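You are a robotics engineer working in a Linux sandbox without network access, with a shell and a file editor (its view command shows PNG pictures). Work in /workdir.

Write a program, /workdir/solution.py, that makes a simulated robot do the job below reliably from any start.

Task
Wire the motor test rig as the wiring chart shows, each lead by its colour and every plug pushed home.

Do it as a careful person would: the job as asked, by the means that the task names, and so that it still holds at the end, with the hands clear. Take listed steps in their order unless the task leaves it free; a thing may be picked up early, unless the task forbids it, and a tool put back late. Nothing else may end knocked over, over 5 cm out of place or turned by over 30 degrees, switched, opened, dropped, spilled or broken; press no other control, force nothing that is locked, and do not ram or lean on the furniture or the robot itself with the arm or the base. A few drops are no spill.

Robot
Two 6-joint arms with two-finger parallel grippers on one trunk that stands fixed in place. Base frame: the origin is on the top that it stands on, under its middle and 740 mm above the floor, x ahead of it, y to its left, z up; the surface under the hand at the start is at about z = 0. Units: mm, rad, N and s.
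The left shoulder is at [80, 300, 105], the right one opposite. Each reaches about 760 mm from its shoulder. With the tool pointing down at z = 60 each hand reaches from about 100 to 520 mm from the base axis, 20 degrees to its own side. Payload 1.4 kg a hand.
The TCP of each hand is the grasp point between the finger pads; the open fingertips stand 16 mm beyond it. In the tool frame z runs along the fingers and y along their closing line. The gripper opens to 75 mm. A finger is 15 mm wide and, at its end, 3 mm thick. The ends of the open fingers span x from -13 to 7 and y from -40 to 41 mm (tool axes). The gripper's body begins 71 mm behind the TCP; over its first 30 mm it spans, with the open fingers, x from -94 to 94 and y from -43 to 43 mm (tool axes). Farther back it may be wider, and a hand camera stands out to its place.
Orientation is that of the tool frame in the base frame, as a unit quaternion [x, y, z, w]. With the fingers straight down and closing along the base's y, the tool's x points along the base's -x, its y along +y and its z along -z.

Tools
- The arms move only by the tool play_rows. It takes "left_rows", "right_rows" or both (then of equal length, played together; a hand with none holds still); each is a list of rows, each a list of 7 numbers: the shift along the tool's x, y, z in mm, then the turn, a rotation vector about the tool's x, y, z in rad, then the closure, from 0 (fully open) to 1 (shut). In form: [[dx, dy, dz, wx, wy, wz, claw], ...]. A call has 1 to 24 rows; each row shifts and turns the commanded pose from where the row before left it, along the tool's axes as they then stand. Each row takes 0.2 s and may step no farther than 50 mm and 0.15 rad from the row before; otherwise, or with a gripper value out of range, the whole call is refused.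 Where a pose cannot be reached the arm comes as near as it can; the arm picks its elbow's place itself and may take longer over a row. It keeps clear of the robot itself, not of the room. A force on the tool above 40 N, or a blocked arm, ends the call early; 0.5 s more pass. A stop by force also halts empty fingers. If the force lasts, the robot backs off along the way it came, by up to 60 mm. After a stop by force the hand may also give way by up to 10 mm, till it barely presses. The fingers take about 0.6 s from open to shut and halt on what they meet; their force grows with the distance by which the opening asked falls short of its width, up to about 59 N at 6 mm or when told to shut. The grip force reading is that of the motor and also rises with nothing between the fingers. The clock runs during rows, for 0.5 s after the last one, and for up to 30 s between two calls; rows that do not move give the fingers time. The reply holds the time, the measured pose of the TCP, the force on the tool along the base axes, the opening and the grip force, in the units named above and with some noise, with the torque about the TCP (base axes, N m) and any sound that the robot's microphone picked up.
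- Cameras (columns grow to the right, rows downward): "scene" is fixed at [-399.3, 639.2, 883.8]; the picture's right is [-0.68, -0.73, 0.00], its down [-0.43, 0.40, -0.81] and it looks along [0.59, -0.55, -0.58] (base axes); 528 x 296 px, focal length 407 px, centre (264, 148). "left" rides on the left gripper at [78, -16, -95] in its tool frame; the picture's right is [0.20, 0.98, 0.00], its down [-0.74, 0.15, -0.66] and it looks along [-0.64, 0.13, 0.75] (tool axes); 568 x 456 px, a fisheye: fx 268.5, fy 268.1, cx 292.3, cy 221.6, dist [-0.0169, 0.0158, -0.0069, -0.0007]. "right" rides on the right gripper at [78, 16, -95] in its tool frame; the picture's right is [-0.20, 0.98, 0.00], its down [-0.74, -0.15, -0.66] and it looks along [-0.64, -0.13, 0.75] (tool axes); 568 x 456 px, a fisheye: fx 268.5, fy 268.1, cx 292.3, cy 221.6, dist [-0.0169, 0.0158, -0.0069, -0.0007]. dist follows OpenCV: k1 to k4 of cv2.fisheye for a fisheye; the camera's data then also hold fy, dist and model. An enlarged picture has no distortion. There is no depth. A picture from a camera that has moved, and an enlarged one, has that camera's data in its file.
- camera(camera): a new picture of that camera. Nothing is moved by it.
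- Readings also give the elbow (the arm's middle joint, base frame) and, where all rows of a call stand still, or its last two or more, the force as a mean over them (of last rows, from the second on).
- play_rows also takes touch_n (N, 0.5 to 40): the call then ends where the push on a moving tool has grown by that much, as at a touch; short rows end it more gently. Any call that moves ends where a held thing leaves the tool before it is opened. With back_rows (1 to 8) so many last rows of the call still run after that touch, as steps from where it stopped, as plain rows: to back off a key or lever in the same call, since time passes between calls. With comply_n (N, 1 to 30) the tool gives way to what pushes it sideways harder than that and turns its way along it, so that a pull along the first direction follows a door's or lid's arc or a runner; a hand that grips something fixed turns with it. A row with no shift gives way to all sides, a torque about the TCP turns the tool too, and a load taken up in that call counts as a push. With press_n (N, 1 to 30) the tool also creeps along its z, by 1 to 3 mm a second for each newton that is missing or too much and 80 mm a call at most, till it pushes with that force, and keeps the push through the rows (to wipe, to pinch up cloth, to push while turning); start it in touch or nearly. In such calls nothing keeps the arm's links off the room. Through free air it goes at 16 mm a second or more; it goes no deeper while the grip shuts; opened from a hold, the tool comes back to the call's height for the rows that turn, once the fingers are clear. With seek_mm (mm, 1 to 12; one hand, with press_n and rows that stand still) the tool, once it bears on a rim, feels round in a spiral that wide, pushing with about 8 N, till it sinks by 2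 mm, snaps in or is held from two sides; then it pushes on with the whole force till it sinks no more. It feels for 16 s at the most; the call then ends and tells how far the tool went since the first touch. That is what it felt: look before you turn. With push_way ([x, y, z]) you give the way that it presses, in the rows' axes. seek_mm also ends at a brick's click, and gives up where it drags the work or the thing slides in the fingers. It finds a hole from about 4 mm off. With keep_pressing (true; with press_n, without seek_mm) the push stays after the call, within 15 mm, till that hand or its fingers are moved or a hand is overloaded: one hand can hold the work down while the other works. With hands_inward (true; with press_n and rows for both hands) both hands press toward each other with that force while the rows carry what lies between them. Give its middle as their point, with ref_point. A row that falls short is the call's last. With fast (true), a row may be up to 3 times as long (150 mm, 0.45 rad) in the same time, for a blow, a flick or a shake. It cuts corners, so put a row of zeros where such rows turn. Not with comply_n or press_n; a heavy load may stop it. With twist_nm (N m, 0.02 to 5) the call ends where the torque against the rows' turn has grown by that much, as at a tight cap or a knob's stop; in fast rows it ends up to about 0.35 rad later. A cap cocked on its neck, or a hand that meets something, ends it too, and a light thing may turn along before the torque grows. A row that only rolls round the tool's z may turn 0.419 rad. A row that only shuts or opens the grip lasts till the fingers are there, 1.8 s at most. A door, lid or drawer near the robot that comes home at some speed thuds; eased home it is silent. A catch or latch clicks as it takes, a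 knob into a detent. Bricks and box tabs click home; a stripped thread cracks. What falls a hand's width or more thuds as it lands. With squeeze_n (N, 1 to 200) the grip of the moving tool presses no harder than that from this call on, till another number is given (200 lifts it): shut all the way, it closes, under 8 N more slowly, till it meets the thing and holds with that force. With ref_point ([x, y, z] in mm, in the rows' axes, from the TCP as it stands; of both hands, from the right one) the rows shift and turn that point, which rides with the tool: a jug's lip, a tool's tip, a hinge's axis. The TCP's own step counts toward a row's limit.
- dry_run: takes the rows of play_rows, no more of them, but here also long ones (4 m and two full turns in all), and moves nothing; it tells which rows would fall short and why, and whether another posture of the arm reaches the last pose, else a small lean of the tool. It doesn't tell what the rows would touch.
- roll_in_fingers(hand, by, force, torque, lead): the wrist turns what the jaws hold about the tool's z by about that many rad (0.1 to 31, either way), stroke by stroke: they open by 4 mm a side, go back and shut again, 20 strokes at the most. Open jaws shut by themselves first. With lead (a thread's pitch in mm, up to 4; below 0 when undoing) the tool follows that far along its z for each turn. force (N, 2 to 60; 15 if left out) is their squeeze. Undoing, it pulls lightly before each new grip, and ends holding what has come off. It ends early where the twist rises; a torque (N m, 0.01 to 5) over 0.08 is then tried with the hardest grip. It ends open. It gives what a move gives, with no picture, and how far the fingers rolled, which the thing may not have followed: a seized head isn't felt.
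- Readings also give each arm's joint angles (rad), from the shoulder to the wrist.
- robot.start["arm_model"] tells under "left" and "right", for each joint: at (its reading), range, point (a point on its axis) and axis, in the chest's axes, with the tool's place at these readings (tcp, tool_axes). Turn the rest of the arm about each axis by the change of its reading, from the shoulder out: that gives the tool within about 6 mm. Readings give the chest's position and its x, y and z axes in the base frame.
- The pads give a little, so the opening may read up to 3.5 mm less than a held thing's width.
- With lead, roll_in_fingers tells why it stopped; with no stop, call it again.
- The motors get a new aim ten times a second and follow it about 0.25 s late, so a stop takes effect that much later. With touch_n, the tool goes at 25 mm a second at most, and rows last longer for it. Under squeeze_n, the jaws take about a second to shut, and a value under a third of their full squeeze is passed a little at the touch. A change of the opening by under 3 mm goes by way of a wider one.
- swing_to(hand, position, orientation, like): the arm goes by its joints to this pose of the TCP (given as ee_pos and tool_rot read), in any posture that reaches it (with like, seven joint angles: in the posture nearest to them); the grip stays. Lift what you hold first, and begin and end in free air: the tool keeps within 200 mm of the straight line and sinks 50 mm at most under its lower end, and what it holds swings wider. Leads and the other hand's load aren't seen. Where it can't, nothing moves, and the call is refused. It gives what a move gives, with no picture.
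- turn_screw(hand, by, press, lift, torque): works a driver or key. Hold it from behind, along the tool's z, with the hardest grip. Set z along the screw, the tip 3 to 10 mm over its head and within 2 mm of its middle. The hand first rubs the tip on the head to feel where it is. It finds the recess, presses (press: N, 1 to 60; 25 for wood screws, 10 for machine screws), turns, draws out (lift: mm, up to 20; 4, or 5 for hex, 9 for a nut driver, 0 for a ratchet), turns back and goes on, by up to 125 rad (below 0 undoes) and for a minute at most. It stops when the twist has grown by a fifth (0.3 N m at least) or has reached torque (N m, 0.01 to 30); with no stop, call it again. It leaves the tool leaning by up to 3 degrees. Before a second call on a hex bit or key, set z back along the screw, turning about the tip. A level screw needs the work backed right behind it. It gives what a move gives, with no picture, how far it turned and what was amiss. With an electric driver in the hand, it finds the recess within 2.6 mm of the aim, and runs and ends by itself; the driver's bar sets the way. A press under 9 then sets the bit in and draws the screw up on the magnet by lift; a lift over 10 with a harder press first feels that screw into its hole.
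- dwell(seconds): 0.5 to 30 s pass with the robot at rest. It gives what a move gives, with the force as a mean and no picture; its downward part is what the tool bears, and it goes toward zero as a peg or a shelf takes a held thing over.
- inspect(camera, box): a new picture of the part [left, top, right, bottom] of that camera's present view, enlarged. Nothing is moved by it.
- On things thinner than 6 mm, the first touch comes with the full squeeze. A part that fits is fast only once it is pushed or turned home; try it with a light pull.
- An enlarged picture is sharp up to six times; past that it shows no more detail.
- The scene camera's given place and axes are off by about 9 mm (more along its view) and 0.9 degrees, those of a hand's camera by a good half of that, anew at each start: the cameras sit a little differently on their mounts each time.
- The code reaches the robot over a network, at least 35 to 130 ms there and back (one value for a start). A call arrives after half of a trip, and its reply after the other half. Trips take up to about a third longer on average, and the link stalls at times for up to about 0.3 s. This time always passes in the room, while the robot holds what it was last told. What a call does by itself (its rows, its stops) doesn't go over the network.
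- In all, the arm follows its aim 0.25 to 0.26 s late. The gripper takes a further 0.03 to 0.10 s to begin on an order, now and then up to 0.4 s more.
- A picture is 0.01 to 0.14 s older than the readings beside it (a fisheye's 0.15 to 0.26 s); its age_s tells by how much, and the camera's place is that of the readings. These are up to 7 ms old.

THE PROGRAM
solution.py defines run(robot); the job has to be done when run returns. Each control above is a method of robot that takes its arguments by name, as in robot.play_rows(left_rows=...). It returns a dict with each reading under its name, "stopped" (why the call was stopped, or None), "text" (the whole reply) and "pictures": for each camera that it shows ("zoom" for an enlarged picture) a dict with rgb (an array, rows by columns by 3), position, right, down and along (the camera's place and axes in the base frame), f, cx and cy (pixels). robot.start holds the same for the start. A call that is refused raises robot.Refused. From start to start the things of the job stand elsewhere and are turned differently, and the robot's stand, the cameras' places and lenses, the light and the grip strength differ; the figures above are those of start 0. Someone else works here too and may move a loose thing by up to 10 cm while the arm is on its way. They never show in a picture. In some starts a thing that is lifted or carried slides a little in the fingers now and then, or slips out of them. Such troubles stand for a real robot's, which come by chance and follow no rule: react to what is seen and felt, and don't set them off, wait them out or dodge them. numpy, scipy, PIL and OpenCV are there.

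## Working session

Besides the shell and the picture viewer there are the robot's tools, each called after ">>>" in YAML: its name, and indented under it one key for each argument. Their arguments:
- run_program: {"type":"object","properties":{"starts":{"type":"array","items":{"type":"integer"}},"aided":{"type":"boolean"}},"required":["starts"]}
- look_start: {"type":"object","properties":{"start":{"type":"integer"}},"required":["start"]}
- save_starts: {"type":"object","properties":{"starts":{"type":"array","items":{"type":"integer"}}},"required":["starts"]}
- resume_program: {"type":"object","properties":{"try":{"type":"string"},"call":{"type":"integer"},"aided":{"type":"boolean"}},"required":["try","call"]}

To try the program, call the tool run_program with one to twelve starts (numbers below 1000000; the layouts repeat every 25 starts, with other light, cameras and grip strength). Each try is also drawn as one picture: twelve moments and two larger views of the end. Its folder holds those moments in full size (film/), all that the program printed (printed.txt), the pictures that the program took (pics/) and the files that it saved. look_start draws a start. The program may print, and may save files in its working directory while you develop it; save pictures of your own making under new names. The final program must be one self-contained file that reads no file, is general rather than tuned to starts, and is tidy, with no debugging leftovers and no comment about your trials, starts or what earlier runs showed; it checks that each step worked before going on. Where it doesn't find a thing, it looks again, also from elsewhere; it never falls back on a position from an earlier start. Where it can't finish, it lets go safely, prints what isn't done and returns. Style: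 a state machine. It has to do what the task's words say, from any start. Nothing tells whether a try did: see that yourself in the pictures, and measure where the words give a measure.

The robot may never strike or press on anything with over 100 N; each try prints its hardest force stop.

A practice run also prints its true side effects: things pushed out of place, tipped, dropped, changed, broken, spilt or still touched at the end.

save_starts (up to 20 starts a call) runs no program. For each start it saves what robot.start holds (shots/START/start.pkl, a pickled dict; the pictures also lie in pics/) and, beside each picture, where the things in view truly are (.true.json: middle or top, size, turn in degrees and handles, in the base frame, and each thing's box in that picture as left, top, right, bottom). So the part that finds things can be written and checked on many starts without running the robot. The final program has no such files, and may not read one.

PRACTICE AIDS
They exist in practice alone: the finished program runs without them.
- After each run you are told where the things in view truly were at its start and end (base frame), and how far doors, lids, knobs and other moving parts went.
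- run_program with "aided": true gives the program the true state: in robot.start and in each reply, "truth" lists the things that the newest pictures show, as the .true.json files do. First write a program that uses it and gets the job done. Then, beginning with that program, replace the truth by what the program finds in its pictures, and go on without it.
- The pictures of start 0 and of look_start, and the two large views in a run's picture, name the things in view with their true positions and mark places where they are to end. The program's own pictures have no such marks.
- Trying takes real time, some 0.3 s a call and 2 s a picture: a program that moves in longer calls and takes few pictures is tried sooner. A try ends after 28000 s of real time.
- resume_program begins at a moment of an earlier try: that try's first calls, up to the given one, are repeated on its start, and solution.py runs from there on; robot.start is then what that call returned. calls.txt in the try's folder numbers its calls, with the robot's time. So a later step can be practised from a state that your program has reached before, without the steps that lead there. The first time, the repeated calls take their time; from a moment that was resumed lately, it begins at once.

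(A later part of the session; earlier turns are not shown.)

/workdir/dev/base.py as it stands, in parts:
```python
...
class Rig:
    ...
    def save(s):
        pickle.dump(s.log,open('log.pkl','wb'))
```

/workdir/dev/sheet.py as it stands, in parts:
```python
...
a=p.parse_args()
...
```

```bash
cd /workdir; cat src/b_rig.py src/d_model.py; cat tmp/lib.py tmp/ed.py dev/rec.py
```

```text
# ---------------------------------------------------------------- the rig

JACK_HEIGHT = 46.0
JACKS = {  # distance to the right of the first jack, kind, paint of its box
    "supply +": (0, "red", "black"), "supply -": (40, "black", "black"),
    "tester OUT": (127.5, "slot", "blue"), "controller IN": (218, "slot", "grey"),
    "controller +": (266, "red", "grey"), "controller -": (306, "black", "grey"),
    "controller A": (372, "gold", "grey"), "controller B": (412, "gold", "grey"),
    "controller C": (452, "gold", "grey"),
    "motor 1": (570, "gold", "green"), "motor 2": (610, "gold", "green"), "motor 3": (650, "gold", "green"),
}
BOXES = [(-34, 76, 92.5, "black"), (90.5, 165, 82.5, "blue"), (190, 480, 82.5, "grey"), (540, 680, 82.5, "green")]
BOARD_ENDS = (-46, 693)
TRAY_EDGE = 84.0
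PAINT = {name: np.array(rgb, float) for name, rgb in dict(
    red=(150, 42, 28), black=(48, 45, 45), gold=(180, 145, 70), slot=(190, 185, 178), blue=(45, 68, 135),
    grey=(128, 126, 130), green=(40, 90, 55), hole=(40, 36, 30), board=(85, 58, 38), wood=(140, 108, 72)).items()}


def jack_point(name):
    return np.array([0, -JACKS[name][0], JACK_HEIGHT])


def rig_edges():
    """Points on the edges of the rig's front: place, normal, tangent, paint inside and outside, room, doubt."""
    edges = []

    def add(y, z, ny, nz, inside, outside, room, doubt=0.1, x=0):
        edges.append((x, y, z, 0, ny, nz, 0, -nz, ny, *PAINT[inside], *PAINT[outside], room, doubt))

    def oblong(y, z, half_y, half_z, inside, outside, room, count):
        upright = max(1, round(count * half_z / half_y))
        for side in (-1, 1):
            for t in (np.arange(count) + 0.5) / count * 1.5 - 0.75:
                add(y + t * half_y, z + side * half_z, 0, side, inside, outside, room)
            for t in (np.arange(upright) + 0.5) / upright * 1.5 - 0.75:
                add(y + side * half_y, z + t * half_z, side, 0, inside, outside, room)

    for s, kind, box in JACKS.values():
        if kind == "slot":
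            oblong(-s, JACK_HEIGHT, 10.1, 10.1, "slot", box, 2.5, 7)
            oblong(-s, JACK_HEIGHT, 4.85, 1.9, "hole", "slot", 1.8, 4)
        elif kind != box:
            for a in np.arange(28) * np.pi / 14:
                add(-s + 9.05 * np.cos(a), JACK_HEIGHT + 9.05 * np.sin(a), np.cos(a), np.sin(a), kind, box, 2.5)
        if kind == "black":
            oblong(-s + 0.35, JACK_HEIGHT + 23.2, 3.85, 1.85, "slot", box, 1.8, 4)
    for first, last, _, paint in BOXES:
        for s in np.arange(first + 5, last - 4, 7.0):
            add(-s, 13.5, 0, -1, paint, "board", 2.5, 0.35, x=-0.55)
    for s in np.arange(BOARD_ENDS[0] + 6, BOARD_ENDS[1] - 3, 9.0):
        add(-s, 0.4, 0, -1, "board", "wood", 4, 0.45, x=2.4)
    return np.array(edges)


RIG_EDGES = rig_edges()


def match_rig_edges(view, camera, reach):
    """Looks up to reach mm to either side of each edge point for its change of paint."""
    edges = RIG_EDGES[view.shows(camera.inv()(RIG_EDGES[:, :3]))]
    if not len(edges):
        return None
    pixels, normal, scale = view.across(camera.inv()(edges[:, :3]), edges[:, 3:6] @ camera.R, edges[:, 6:9] @ camera.R)
    inside, outside, room = edges[:, 9:12], edges[:, 12:15], edges[:, 15]
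    side = np.clip(0.6 * room * scale, 1.3, 4.0)[:, None]
    span = np.clip(reach * scale, 1.5, 40)
    steps = np.linspace(-1, 1, int(np.clip(4 * np.percentile(span, 80), 9, 61)) | 1)
    offsets = span[:, None] * steps

    def read(image, extra):
        return sample(image, pixels[:, None] + (offsets + extra)[..., None] * normal[:, None])

    wanted = np.log(inside + 10) - np.log(outside + 10)
    seen = np.log(read(view.image, -side) + 10) - np.log(read(view.image, side) + 10)
    strength = np.linalg.norm(seen, axis=2) / np.linalg.norm(wanted, axis=1)[:, None]
    alike = ((unit(seen) * unit(wanted)[:, None]).sum(2) > 0.8) & (strength > 0.3) & (strength < 2.2)
    alike &= np.minimum(read(view.clear, -side), read(view.clear, side)) > 0.99
    slope = ((read(view.image, -0.8) - read(view.image, 0.8)) * unit(inside - outside)[:, None]).sum(2)
    peak = np.pad((slope[:, 1:-1] >= slope[:, :-2]) & (slope[:, 1:-1] > slope[:, 2:]), ((0, 0), (1, 1)))
    score = np.where(peak & alike, slope * (1 - 0.5 * steps ** 2), 0)
    row, best = np.arange(len(edges)), np.clip(score.argmax(1), 1, len(steps) - 2)
    before, at, after = (slope[row, best + k] for k in (-1, 0, 1))
    between = np.clip(0.5 * (before - after) / np.minimum(before - 2 * at + after, -1e-6), -0.5, 0.5)
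    found = pixels + (offsets[row, best] + between * span * (steps[1] - steps[0]))[:, None] * normal
    good = (score.max(1) > 2) & (scale * room > 0.9)
    return (view, edges[good], found[good], normal[good], scale[good]) if good.any() else None


def fit_rig(views, guess, spread, reaches):
    """The camera's pose in the rig frame: its nudge from the guess, the pictures' weight, and the doubts of the points that fit."""
    nudge, prior = np.zeros(6), np.linalg.inv(spread)
    for reach in reaches:
        matches = [m for m in (match_rig_edges(view, guess.nudged(nudge), reach) for view in views) if m]
        if not matches:
            return nudge, np.zeros((6, 6)), np.zeros(0)
        doubt = np.concatenate([m[1][:, 16] for m in matches])
        scale = np.concatenate([m[4] for m in matches])
        sigma = np.hypot(0.3, doubt * scale)

        def misses(d):
            into_camera = guess.nudged(nudge + d).inv()
            return np.concatenate([((view.pixel(into_camera(edges[:, :3])) - found) * normal).sum(1)
                                   for view, edges, found, normal, _ in matches])

        miss, J = jacobian(misses, POSE_STEPS)
        step = np.zeros(6)
        for slack in np.geomspace(reach, reach / 6, 8):
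            trust = 1 / (1 + (miss + J @ step) ** 2 / ((1.5 * sigma) ** 2 + (0.5 * slack * scale) ** 2)) ** 2
            weights = trust / (2 * sigma) ** 2
            weight = J.T @ (weights[:, None] * J)
            step = np.linalg.solve(weight + prior, -J.T @ (weights * miss) - prior @ nudge)
        nudge = nudge + step
    return nudge, weight, doubt[np.abs(miss + J @ step) < 2 * sigma]


def spot_jacks(view, distance):
    """Rays (camera axes) and scores of what looks like each kind of jack on an upright plane ahead."""
    camera = view.as_read
    ys, zs = camera.p[1] + np.arange(480, -480, -1.0), np.arange(150, -50, -1.0)
    plane = np.stack(np.broadcast_arrays(distance, ys[None], zs[:, None]), -1)
    front = np.log(sample(view.image, view.pixel(camera.inv()(plane))) + 20)
    spots = {}
    for kind, box in {(kind, box) for _, kind, box in JACKS.values() if kind != box}:
        score = 0
        for size in (0.85, 1, 1.18):
            v, u = np.abs(np.mgrid[-15:16, -15:16]) / size
            pattern = np.tile(PAINT[box], (31, 31, 1))
            pattern[np.maximum(u, v) < 10 if kind == "slot" else np.hypot(u, v) < 9] = PAINT[kind]
            hole = (u < 4.8) & (v < 1.9) if kind == "slot" else np.hypot(u, v) < 2.2
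            pattern[hole] = PAINT["grey" if kind == "black" else "hole"]
            pattern = np.log(cv2.GaussianBlur(pattern.astype(np.float32), (0, 0), 1.1) + 20)
            score = np.maximum(score, cv2.matchTemplate(front, pattern, cv2.TM_CCOEFF_NORMED))
        rows, columns = np.nonzero((score > 0.6) & (score == cv2.dilate(score, np.ones((15, 15)))))
        best = np.argsort(-score[rows, columns])[:6]
        rows, columns = rows[best], columns[best]
        spots[kind, box] = list(zip(unit(camera.inv()(plane[rows + 15, columns + 15])), score[rows, columns]))
    return spots


def search_rig(view):
    """The camera's pose in the rig frame with nothing known beforehand, or None."""
    read, best_score, best = view.as_read, 0, None
    for distance in (450.0, 530.0, 380.0):
        spots = spot_jacks(view, distance)
        pairs = [(number, jack_point(name), *spot) for number, (name, (_, kind, box)) in enumerate(JACKS.items())
                 for spot in spots.get((kind, box), [])]
        if len(pairs) < 4:
            continue
        numbers, points, rays, scores = map(np.array, zip(*pairs))
        flat = rays @ read.R.T
        flat /= np.hypot(flat[:, 0], flat[:, 2])[:, None]
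        prior = np.diag(1 / np.array([40, 400, 8, 0.07, 0.07, 0.07]) ** 2)
        for i, j in np.ndindex(len(pairs), len(pairs)):
            apart = points[i, 1] - points[j, 1]
            if not 30 < apart < 270 or flat[i, 1] <= flat[j, 1]:
                continue
            a, b = flat[[i, j]] * apart / (flat[i, 1] - flat[j, 1])
            if abs(read.p[0] + a[0] - distance) > 70 or abs(read.p[2] + a[2] - JACK_HEIGHT) > 50 \
                    or abs(a[2] - b[2]) > 0.15 * apart + 2:
                continue
            guess, nudge, chosen = Pose([-a[0], points[i, 1] - a[1], read.p[2]], read.R), np.zeros(6), [i, j]

            def misses(d):
                return (unit(guess.nudged(nudge + d).inv()(points)) - rays) / 0.004

            for limit in (10, 6, 4, 2.5):
                miss, J = jacobian(lambda d: misses(d)[chosen].ravel(), POSE_STEPS)
                nudge = nudge - np.linalg.solve(J.T @ J + prior, J.T @ miss + prior @ nudge)
                off = np.linalg.norm(misses(0), axis=1)
                chosen = [min(np.flatnonzero(numbers == n), key=off.__getitem__) for n in set(numbers[off < limit])]
                if len(chosen) < 2:
                    break
            score = scores[chosen].sum() - 0.05 * nudge @ prior @ nudge
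            if len(chosen) >= 4 and score > best_score:
                best_score, best = score, guess.nudged(nudge)
        if best:
            return best
    return None


# ---------------------------------------------------------------- where a hand truly is

MIN_EDGE_POINTS = 25


class HandModel:
    """Kalman filter over the rig's place, the joints' offsets and sag, the camera's seat, and a local rest."""

    RIG, OFFSETS, SAG, SEAT, LOCAL = slice(0, 3), slice(3, 9), slice(9, 12), slice(12, 18), slice(18, 24)
    LOCAL_SPREAD = np.diag(np.array([1.2] * 3 + [0.005] * 3) ** 2)
    PLAY = np.diag(np.array([0.4] * 3 + [0.0015] * 3) ** 2)
    RIG_SPREAD = np.array([100, 100, 0.2])
    STEPS = [0.05, 0.05, 1e-4] + [1e-4] * 9 + POSE_STEPS * 2

    def __init__(self, chain, nominal_seat):
        self.chain, self.nominal_seat = chain, nominal_seat
        self.state = np.zeros(24)
        self.state[self.SAG] = np.radians([-0.7, -1.4, -0.3])
        sigma = np.r_[self.RIG_SPREAD, [0.05] * 6, [0.009] * 3, [4.0] * 3, [0.011] * 3, np.zeros(6)]
        self.spread = np.diag(sigma ** 2)
        self.spread[self.LOCAL, self.LOCAL] = self.LOCAL_SPREAD
        self.last_look = None

    def tool(self, read, q, d=0):
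        """The tool in the rig frame, from its pose and joint angles as read."""
        state = self.state + d
        nominal, J = self.chain.forward(q)
        bent = q + state[self.OFFSETS]
        bent[1:4] += state[self.SAG] * J[2, 1:4] / 400
        rig = Pose([state[0], state[1], 0], turn(state[2] * Z))
        return (rig.inv() * self.chain.forward(bent)[0] * nominal.inv() * read).nudged(state[self.LOCAL])

    def seat(self, d=0):
        """The camera in the tool frame."""
        return self.nominal_seat.nudged((self.state + d)[self.SEAT])

    def reading_for(self, goal, q=None, margin=0.0):
        """The pose and joint angles that will be read with the tool at goal, and by how much the arm falls short."""
        read = Pose([self.state[0], self.state[1], 0], turn(self.state[2] * Z)) * goal
        for _ in range(2):
            q, _ = self.chain.inverse(read, q, margin)
            read = read * self.tool(read, q).inv() * goal
        return (read, *self.chain.inverse(read, q, margin))

    def travel(self, read):
        """Forgets the local rest as the hand gets away from where it last looked."""
        if self.last_look is not None:
            way = read.minus(self.last_look)
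            way = np.linalg.norm(way[:3]) + 200 * np.linalg.norm(way[3:])
            keep = np.exp(-way / 400)
            self.state[self.LOCAL] *= keep
            self.spread[self.LOCAL] *= keep
            self.spread[:, self.LOCAL] *= keep
            self.spread[self.LOCAL, self.LOCAL] += (1 - keep ** 2) * self.LOCAL_SPREAD + min(1, 0.2 + way / 5) * self.PLAY
        self.last_look = read

    def learn(self, misses, weight, rounds=3):
        """Takes in a measurement: misses(d) is what the state, changed by d, leaves unexplained."""
        change, prior = np.zeros(len(self.state)), np.linalg.inv(self.spread)
        for _ in range(rounds):
            miss, J = jacobian(lambda d: misses(change + d), self.STEPS)
            spread = np.linalg.inv(prior + J.T @ weight @ J)
            change = change - spread @ (J.T @ weight @ miss + prior @ change)
        self.state, self.spread = self.state + change, (spread + spread.T) / 2

    def place_rig(self, place):
        """Starts afresh from a rough place of the rig in the base frame."""
        self.state[self.RIG] = place
        self.spread[self.RIG], self.spread[:, self.RIG] = 0, 0
        self.spread[self.RIG, self.RIG] = np.diag(self.RIG_SPREAD ** 2)

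    def follow(self, views, q, afresh=False):
        """Learns from the rig in pictures from one place and tells how many of its edge points fit."""
        view = views[0]
        read = view.as_read * self.nominal_seat.inv()
        self.travel(read)

        def camera(d=0):
            return self.tool(read, q, d) * self.seat(d)

        if afresh:
            guess = search_rig(view)
            if guess is None:
                return 0
            heading = (view.as_read * guess.inv()).heading
            self.place_rig([*(view.as_read.p - turn(heading * Z) @ guess.p)[:2], heading])
            spread, reaches = np.diag(np.array([6] * 3 + [0.03] * 3) ** 2), (4, 2, 1.2)
        else:
            guess = camera()
            J = jacobian(lambda d: camera(d).minus(guess), self.STEPS)[1]
            spread = 4 * J @ self.spread @ J.T
            vague = np.sqrt(np.trace(spread[:3, :3]) + 200 ** 2 * np.trace(spread[3:, 3:]))
            reaches = np.geomspace(np.clip(0.7 * vague, 3, 12), 1.2, 4)
        nudge, weight, doubts = fit_rig(views, guess, spread, reaches)
        fitting = int((doubts < 0.2).sum()) if afresh else len(doubts)  # only the jacks tell the rig from other things
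        if fitting >= MIN_EDGE_POINTS:
            seen, pull = guess.nudged(nudge), np.linalg.solve(spread, nudge)
            beyond = np.linalg.solve(weight + 1e-6 * np.linalg.inv(spread), pull)
            self.learn(lambda d: camera(d).minus(seen) - beyond, weight)
        return fitting
import pickle,time,sys,os,json
from PIL import Image
src=''.join(open(f'/workdir/src/{n}.py').read() for n in ('a_geom','b_rig','c_plug','d_model') if os.path.exists(f'/workdir/src/{n}.py')); exec(src)
np.set_printoptions(suppress=True,linewidth=200,precision=2)
def survey(run):
    log=[l for l in pickle.load(open(f'runs/{run}/log.pkl','rb')) if l[0]=='rig']
    st=pickle.load(open(f"shots/{run.split('start')[1]}/start.pkl",'rb')); M={}; out=[]
    for h in HANDS:
        read=Pose(st[h+'_ee_pos'],Rotation.from_quat(st[h+'_tool_rot']).as_matrix())
        m=M[h]=HandModel(Chain(st['arm_model'][h],st['chest position']),read.inv()*View(st['pictures'][h]).as_read); m.ok=False
        L=[(log[i],log[i+1]) for i in range(0,len(log),2) if log[i][2]==h][::-1]; L[0],L[1]=L[1],L[0]
        for rep in range(2):
          for (t,k,_,r,l),z in L:
            v=View(r['pictures'][h]); q=np.array(l[h+'_joint angles'])[m.chain.joints]; read=v.as_read*m.nominal_seat.inv()
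            n=m.follow(v,q,afresh=not m.ok); m.ok=True
            v.tool=m.tool(read,q); v.camera=v.tool*m.seat(); v.n=n; v.hand=h; v.rgb=r['pictures'][h]['rgb']; v.read=read; v.q=q
            v.zoom=View(z[3]['pictures']['zoom']); v.zoom.camera=v.camera; v.zoom.tool=v.tool; v.zoom.rgb=z[3]['pictures']['zoom']['rgb']
            if rep: out.append(v)
    return M,out
def ray(v,u):
    m=(np.asarray(u,float)-v.centre)/v.focal
    if v.dist is None: return unit(np.r_[m,1])
    d=np.linalg.norm(m); th=d
    for _ in range(6): th=d/np.polyval([*v.dist[::-1],1],th**2)
    return np.r_[m*np.sin(th)/d,np.cos(th)]
def draw_plug(im,v,cam,plug,colour,col=(255,0,255),S=1):
    sh=shape_of(colour); ic=cam.inv()*plug; pts=outline(sh,ic.inv().p)[0]
    for u in v.pixel(ic(np.r_[pts,[[sh.pin,0,0]]])): cv2.circle(im,tuple(int(round(x)) for x in (u+.5)*S-.5),1,col,-1)
def calls(run):
    f=open(f'/workdir/runs/{run}/calls.pkl','rb'); start=pickle.load(f); out=[]
    pics=sorted(p for p in os.listdir(f'/workdir/runs/{run}/pics') if p.endswith('.png') and not p.startswith('000'))
    pics.sort(key=lambda p:int(p.split('_')[0]))
    while True:
        try: c=pickle.load(f)
        except EOFError: break
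        if not isinstance(c[2],str):
            for k,p in c[2]['pictures'].items(): p['file']=f'/workdir/runs/{run}/pics/'+pics.pop(0)
        out.append(c)
    return start,out
def pic(p): return dict(p,rgb=np.array(Image.open(p['file']).convert('RGB')))
def load_views(f='tmp/Vall.pkl'):
    Vs=[]
    for d in pickle.load(open(f,'rb')):
        v=View.__new__(View); v.__dict__=d; z=View.__new__(View); z.__dict__=d['zoom']; v.zoom=z; Vs.append(v)
    return Vs
def looks(run):
    """[(call, View)] with camera poses as the program had them"""
    st,C=calls(run); f=open(f'/workdir/runs/{run}/looks.pkl','rb'); out=[]
    while True:
        try: n,hand,p,R,tp,tR,wood,fit,width,state=pickle.load(f)
        except EOFError: break
        out.append(dict(n=n,hand=hand,camera=Pose(p,R),tool=Pose(tp,tR),wood=wood,fit=fit,width=width,state=state,pic=list(C[n-1][2]['pictures'].values())[0],wide=list(C[n-1-(C[n-1][0]=='inspect')][2]['pictures'].values())[0]))
    return out
def view_of(l,key='pic'):
    p=pic(l[key]); v=View(p); v.rgb=p['rgb']; v.camera=l['camera']; v.tool=l['tool']; v.wood=l['wood']
    seat=(l['tool'].inv()*l['camera']).inv()
    v=v.without([seat(x) for x in hand_parts(l['width'])],2.0 if v.dist is not None else .5); w=l['wood']; find_colours(v,w if w is not None else table_tint(v)); return v
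exec(open('/workdir/src/e_arm.py').read())
def mosaic(vs,x0=0,x1=-380,y0=130,y1=-760,res=1.0,z=3):
    xs,ys=np.arange(x0,x1,-res),np.arange(y0,y1,-res); T=np.stack(np.broadcast_arrays(xs[:,None],ys[None],z),-1)
    best=np.zeros(T.shape[:2]); out=np.zeros(T.shape,np.uint8)
    for v in vs:
        u=v.pixel(v.camera.inv()(T)); w=sample(v.clear,u)*unit(v.camera.p-T)[...,2]; m=w>best; best[m]=w[m]; out[m]=sample(v.rgb,u)[m]
    return out

RGB=dict(red=(255,0,0),orange=(255,140,0),yellow=(255,255,0),green=(0,200,0),blue=(60,100,255),black=(0,0,0))
def draw_scene(sc,y0,plugs=(),lines=(),W=640,S=1.0,photo=True):
    """top view: photo mosaic | cloud, brightness by height"""
    m=mosaic(sc.views,x0=0,x1=-350,y0=y0,y1=y0-W,res=1/S).copy(); im=np.full_like(m,150)
    P=lambda p:(int((y0-p[1])*S),int(-p[0]*S))
    pts=sorted(((p[2],c,p) for c,cl in sc.clouds.items() for p in cl),key=lambda t:t[0])
    for z,c,p in pts:
        k=min(1,max(0,(z-8)/70)); cv2.circle(im,P(p),max(1,int(S)),tuple(float(a*(1-k)+255*k) for a in RGB[c]),-1)
    for c,pl in plugs:
        for t in (m,im): cv2.line(t,P(pl(-26*X)),P(pl.p),(255,0,255),1); cv2.circle(t,P(pl.p),2,(255,255,255),-1)
    for ln in lines: cv2.polylines(im,[np.array([P(p) for p in ln],np.int32)],False,(255,255,255),1)
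    return m,im
def edit(name,*pairs):
    fn=f'/workdir/src/{name}.py'; s=open(fn).read()
    for p in pairs:
        if len(p)==2:
            assert s.count(p[0])==1,(name,p[0],s.count(p[0])); s=s.replace(*p)
        else:
            a=s.index(p[0]); b=s.index(p[1],a) if p[1] else len(s); s=s[:a]+p[2]+s[b:]
    open(fn,'w').write(s)


# ---- development only: record every call
import pickle as _pickle, time as _time
np.set_printoptions(suppress=True, linewidth=220, precision=2)
class _Recorder:
    def __init__(s, robot):
        s._r = robot; s.start = robot.start; s.Refused = robot.Refused; s.calls = []; s.f = open('calls.pkl', 'wb')
        _pickle.dump(robot.start, s.f)
    def __getattr__(s, name):
        def call(**kw):
            try: r = getattr(s._r, name)(**kw)
            except s.Refused as e:
                _pickle.dump((name, kw, str(e)), s.f); s.calls.append(name); raise
            s.calls.append(name)
            slim = dict(r, pictures={k: {a: b for a, b in p.items() if a != 'rgb'} for k, p in r.get('pictures', {}).items()})
            _pickle.dump((name, kw, slim), s.f); s.f.flush()
            return r
        return call
_run = run
def run(robot):
    _run(robot if type(robot).__name__ == 'Replay' else _Recorder(robot))
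def note(job, *a):
    arm = job.arm or job.arms[0]
    t = max(x.reply['t'] for x in job.arms)
    print(len(getattr(arm.robot, 'calls', ())), f'{t:.0f}s', arm.hand[0], *a, ('STOP ' + str(arm.reply['stopped'])[:90]) if arm.reply.get('stopped') else '', flush=True, file=_notes)
_look = Arm.look
def _logged_look(self, *a, **k):
    vs = _look(self, *a, **k); v = vs[-1]; tool = v.camera * self.model.seat().inv()
    if type(self.robot).__name__ != 'Replay':
        with open('looks.pkl', 'ab') as f:
            _pickle.dump((len(self.robot.calls), self.hand, v.camera.p, v.camera.R, tool.p, tool.R, self.table, v.fitting, self.width, self.model.state.copy()), f)
    return vs
Arm.look = _logged_look
_notes = open('notes.txt', 'a')
```

```bash
cd /workdir; grep -h "seated" runs/017_start*/notes.txt | awk '{print}' | grep -E "OUT|IN" | head -80; grep -c "seated" runs/017_start*/notes.txt; cat dev/sheet.py
```

```text
405 566s l seated tester OUT [-0.1  0. ] 0.79 147 
803 1140s l seated controller IN [-0.1  0.5] 0.8 148 
893 1248s r seated controller IN [-0.25  0.  ] 0.8 154 
899 1257s l seated tester OUT [-0.25  0.  ] 0.78 94 
367 506s r seated tester OUT [-0.1  0. ] 0.83 266 
405 556s r seated controller IN [-0.1  0. ] 0.77 241 
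676 911s r seated controller IN [-1.6 -1. ] 0.46 125 
679 912s r seated controller IN [-1.75 -1.  ] 0.43 119 
682 914s r seated controller IN [-1.15 -0.5 ] 0.45 130 
685 916s r seated tester OUT [0.05 0.  ] 0.8 142 
700 936s r seated controller IN [-1.45 -1.  ] 0.43 162 
703 938s r seated controller IN [-2.05 -1.  ] 0.43 158 
706 940s r seated controller IN [-0.7 -1. ] 0.43 155 
727 967s r seated controller IN [-1.3 -1. ] 0.43 155 
730 969s r seated controller IN [-1.75 -1.  ] 0.43 152 
733 970s r seated controller IN [-1. -1.] 0.44 153 
754 997s r seated controller IN [-2.35 -1.  ] 0.44 145 
757 999s r seated controller IN [-2.05 -1.  ] 0.43 155 
760 1001s r seated controller IN [-1. -1.] 0.43 140 
781 1028s r seated controller IN [-1.75 -0.5 ] 0.45 156 
784 1030s r seated controller IN [-1.75 -1.  ] 0.43 158 
787 1032s r seated controller IN [-0.85 -0.5 ] 0.44 146 
808 1060s r seated controller IN [-1.9 -1. ] 0.46 149 
811 1062s r seated controller IN [-1.9 -1. ] 0.44 157 
814 1064s r seated controller IN [-1. -1.] 0.43 153 
835 1091s r seated controller IN [-1.15 -0.5 ] 0.43 158 
838 1093s r seated controller IN [-1.9 -1. ] 0.43 155 
841 1094s r seated controller IN [-1.  -0.5] 0.45 113 
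196 253s r seated tester OUT [-0.25  0.5 ] 0.8 281 
233 300s r seated controller IN [-0.25  0.5 ] 0.79 272 
620 774s r seated controller IN [-1.3 -1. ] 0.57 102 
637 798s r seated controller IN [-0.25  0.5 ] 0.79 107 
640 799s r seated tester OUT [-0.1  0. ] 0.81 121 
251 331s l seated tester OUT [-0.4 -0.5] 0.84 279 
291 379s l seated controller IN [-0.1  0. ] 0.86 243 
698 892s l seated controller IN [-0.1  0. ] 0.85 120 
701 894s l seated tester OUT [-0.4  0. ] 0.83 109 
263 367s r seated tester OUT [-0.1  0. ] 0.84 240 
372 518s r seated controller IN [-0.4  0.5] 0.84 245 
864 1135s r seated controller IN [-1.6  1. ] 0.49 124 
867 1136s r seated controller IN [-2.2  1. ] 0.5 125 
870 1138s r seated controller IN [-2.5  1. ] 0.49 127 
873 1141s r seated tester OUT [-1.15 -1.  ] 0.77 140 
888 1161s r seated controller IN [-1.9  0.5] 0.49 165 
891 1162s r seated controller IN [-2.05  1.  ] 0.49 160 
894 1164s r seated controller IN [-2.2  1. ] 0.48 160 
915 1192s r seated controller IN [-2.05  1.  ] 0.51 162 
942 1229s r seated controller IN [-2.05  1.  ] 0.51 123 
959 1254s r seated controller IN [-1.15  0.5 ] 0.84 116 
472 639s l seated tester OUT [-0.25  0.  ] 0.84 157 
512 686s l seated controller IN [0.05 0.  ] 0.86 132 
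631 813s r seated controller IN [-0.1  0. ] 0.83 141 
637 822s l seated tester OUT [-0.4  0. ] 0.83 111 
284 375s r seated tester OUT [-0.7  0.5] 0.76 289 
326 432s l seated controller IN [-0.1  0. ] 0.85 239 
519 673s l seated tester OUT [-4.6 -1. ] 0.56 105 
532 686s l seated tester OUT [-3.7 -1. ] 0.56 102 
545 698s l seated tester OUT [-4. -1.] 0.55 104 
558 711s l seated tester OUT [-4. -1.] 0.56 106 
561 713s l seated controller IN [-3.85  1.  ] 0.64 149 
579 739s l seated tester OUT [-3.4 -1. ] 0.47 103 
582 740s l seated tester OUT [-4.  1.] 0.57 101 
585 742s l seated controller IN [-0.1  0. ] 0.84 168 
807 1008s r seated controller IN [-0.1  0. ] 0.83 123 
813 1018s l seated tester OUT [-3.55 -1.  ] 0.53 104 
250 326s l seated tester OUT [-0.1  0. ] 0.81 283 
289 373s l seated controller IN [-0.1  0. ] 0.86 257 
512 645s l seated tester OUT [-3.25  0.5 ] 0.27 137 
515 647s l seated tester OUT [-3.85 -0.5 ] 0.28 121 
518 648s l seated tester OUT [-4.3 -0.5] 0.31 144 
521 650s l seated controller IN [-1.15 -1.  ] 0.66 181 
551 676s l seated tester OUT [-2.95  0.5 ] 0.27 199 
554 678s l seated tester OUT [-3.55 -0.5 ] 0.27 183 
557 679s l seated tester OUT [-4.15 -0.5 ] 0.29 202 
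699 864s l seated tester OUT [-0.1  0. ] 0.82 107 
708 869s l seated tester OUT [0.05 0.  ] 0.82 105 
711 871s l seated controller IN [-0.7 -1. ] 0.7 118 
477 646s l seated controller IN [-0.55  0.  ] 0.83 170 
521 698s l seated tester OUT [-0.1  0. ] 0.8 113 
675 888s r seated controller IN [-0.25  0.  ] 0.79 119 
runs/017_start0/notes.txt:27
runs/017_start1/notes.txt:44
runs/017_start10/notes.txt:25
runs/017_start11/notes.txt:26
runs/017_start2/notes.txt:43
runs/017_start3/notes.txt:24
runs/017_start4/notes.txt:40
runs/017_start5/notes.txt:41
runs/017_start6/notes.txt:26
runs/017_start7/notes.txt:64
runs/017_start8/notes.txt:44
runs/017_start9/notes.txt:24
# sheet.py run n1 n2 ... | a-b   [-c cols] [-w width] [-k zoom|wide]
import sys,glob,argparse,os
from PIL import Image, ImageDraw
p=argparse.ArgumentParser();p.add_argument('run');p.add_argument('n',nargs='+');p.add_argument('-c',type=int,default=4);p.add_argument('-w',type=int,default=380);p.add_argument('-k',default='');p.add_argument('-o',default='/workdir/tmp/a.png')
p.add_argument('-f',type=int,default=0);p.add_argument('-m',type=int,default=16);p.add_argument('-t',type=float,default=0)
a=p.parse_args()
files=sorted((f for f in glob.glob(f'/workdir/runs/{a.run}/pics/*.png') if not os.path.basename(f).startswith('000')),key=lambda f:int(os.path.basename(f).split('_')[0]))
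nums=[int(l.split()[0]) for l in open(f'/workdir/runs/{a.run}/calls.txt') if l.split()[-1] in('camera','inspect')]
fs=dict(zip(nums,files))
if a.n==['over']: a.n=[str(n) for n in sorted({int(l.split()[0]) for l in open(f'/workdir/runs/{a.run}/notes.txt') if ' over ' in l})][a.f:a.f+a.m]
if a.k: fs={n:f for n,f in fs.items() if ('zoom' in f)==(a.k=='zoom')}
sel=[]
for n in a.n:
    if '-' in n: lo,hi=map(int,n.split('-')); sel+=[k for k in sorted(fs) if lo<=k<=hi]
    else: sel.append(max(k for k in fs if k<=int(n)))
ims=[]
for k in sel:
    im=Image.open(fs[k]).convert('RGB'); im=im if 'scene' in fs[k] else im.rotate(180); im=im.crop((0,int(a.t*im.height),im.width,im.height)) if 'zoom' not in fs[k] else im; im=im.resize((a.w,int(im.height*a.w/im.width)),Image.LANCZOS)
    ImageDraw.Draw(im).text((3,3),f'{k} '+os.path.basename(fs[k]).split('_')[1][:-4],fill=(255,255,0)); ims.append(im)
h=max(i.height for i in ims); W=Image.new('RGB',(a.w*min(a.c,len(ims)),h*((len(ims)+a.c-1)//a.c)))
for k,i in enumerate(ims): W.paste(i,(k%a.c*a.w,k//a.c*h))
W.save(a.o)
```

```bash
cd /workdir; python3 dev/sheet.py 017_start1 676 679 682 -c 3 -w 400 -k zoom -o tmp/a1.png; python3 dev/sheet.py 017_start7 614 617 620 -c 3 -w 400 -k zoom -o tmp/a2.png; python3 dev/sheet.py 017_start4 519 532 561 -c 3 -w 400 -k zoom -o tmp/a3.png; python3 -c "
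from PIL import Image
ims=[Image.open(f'/workdir/tmp/a{i}.png') for i in (1,2,3)]
W=max(i.width for i in ims); H=sum(i.height for i in ims); o=Image.new('RGB',(W,H)); y=0
for i in ims: o.paste(i,(0,y)); y+=i.height
o.save('/workdir/tmp/a.png'); print(o.size)"
```

```text
(1200, 1200)
```

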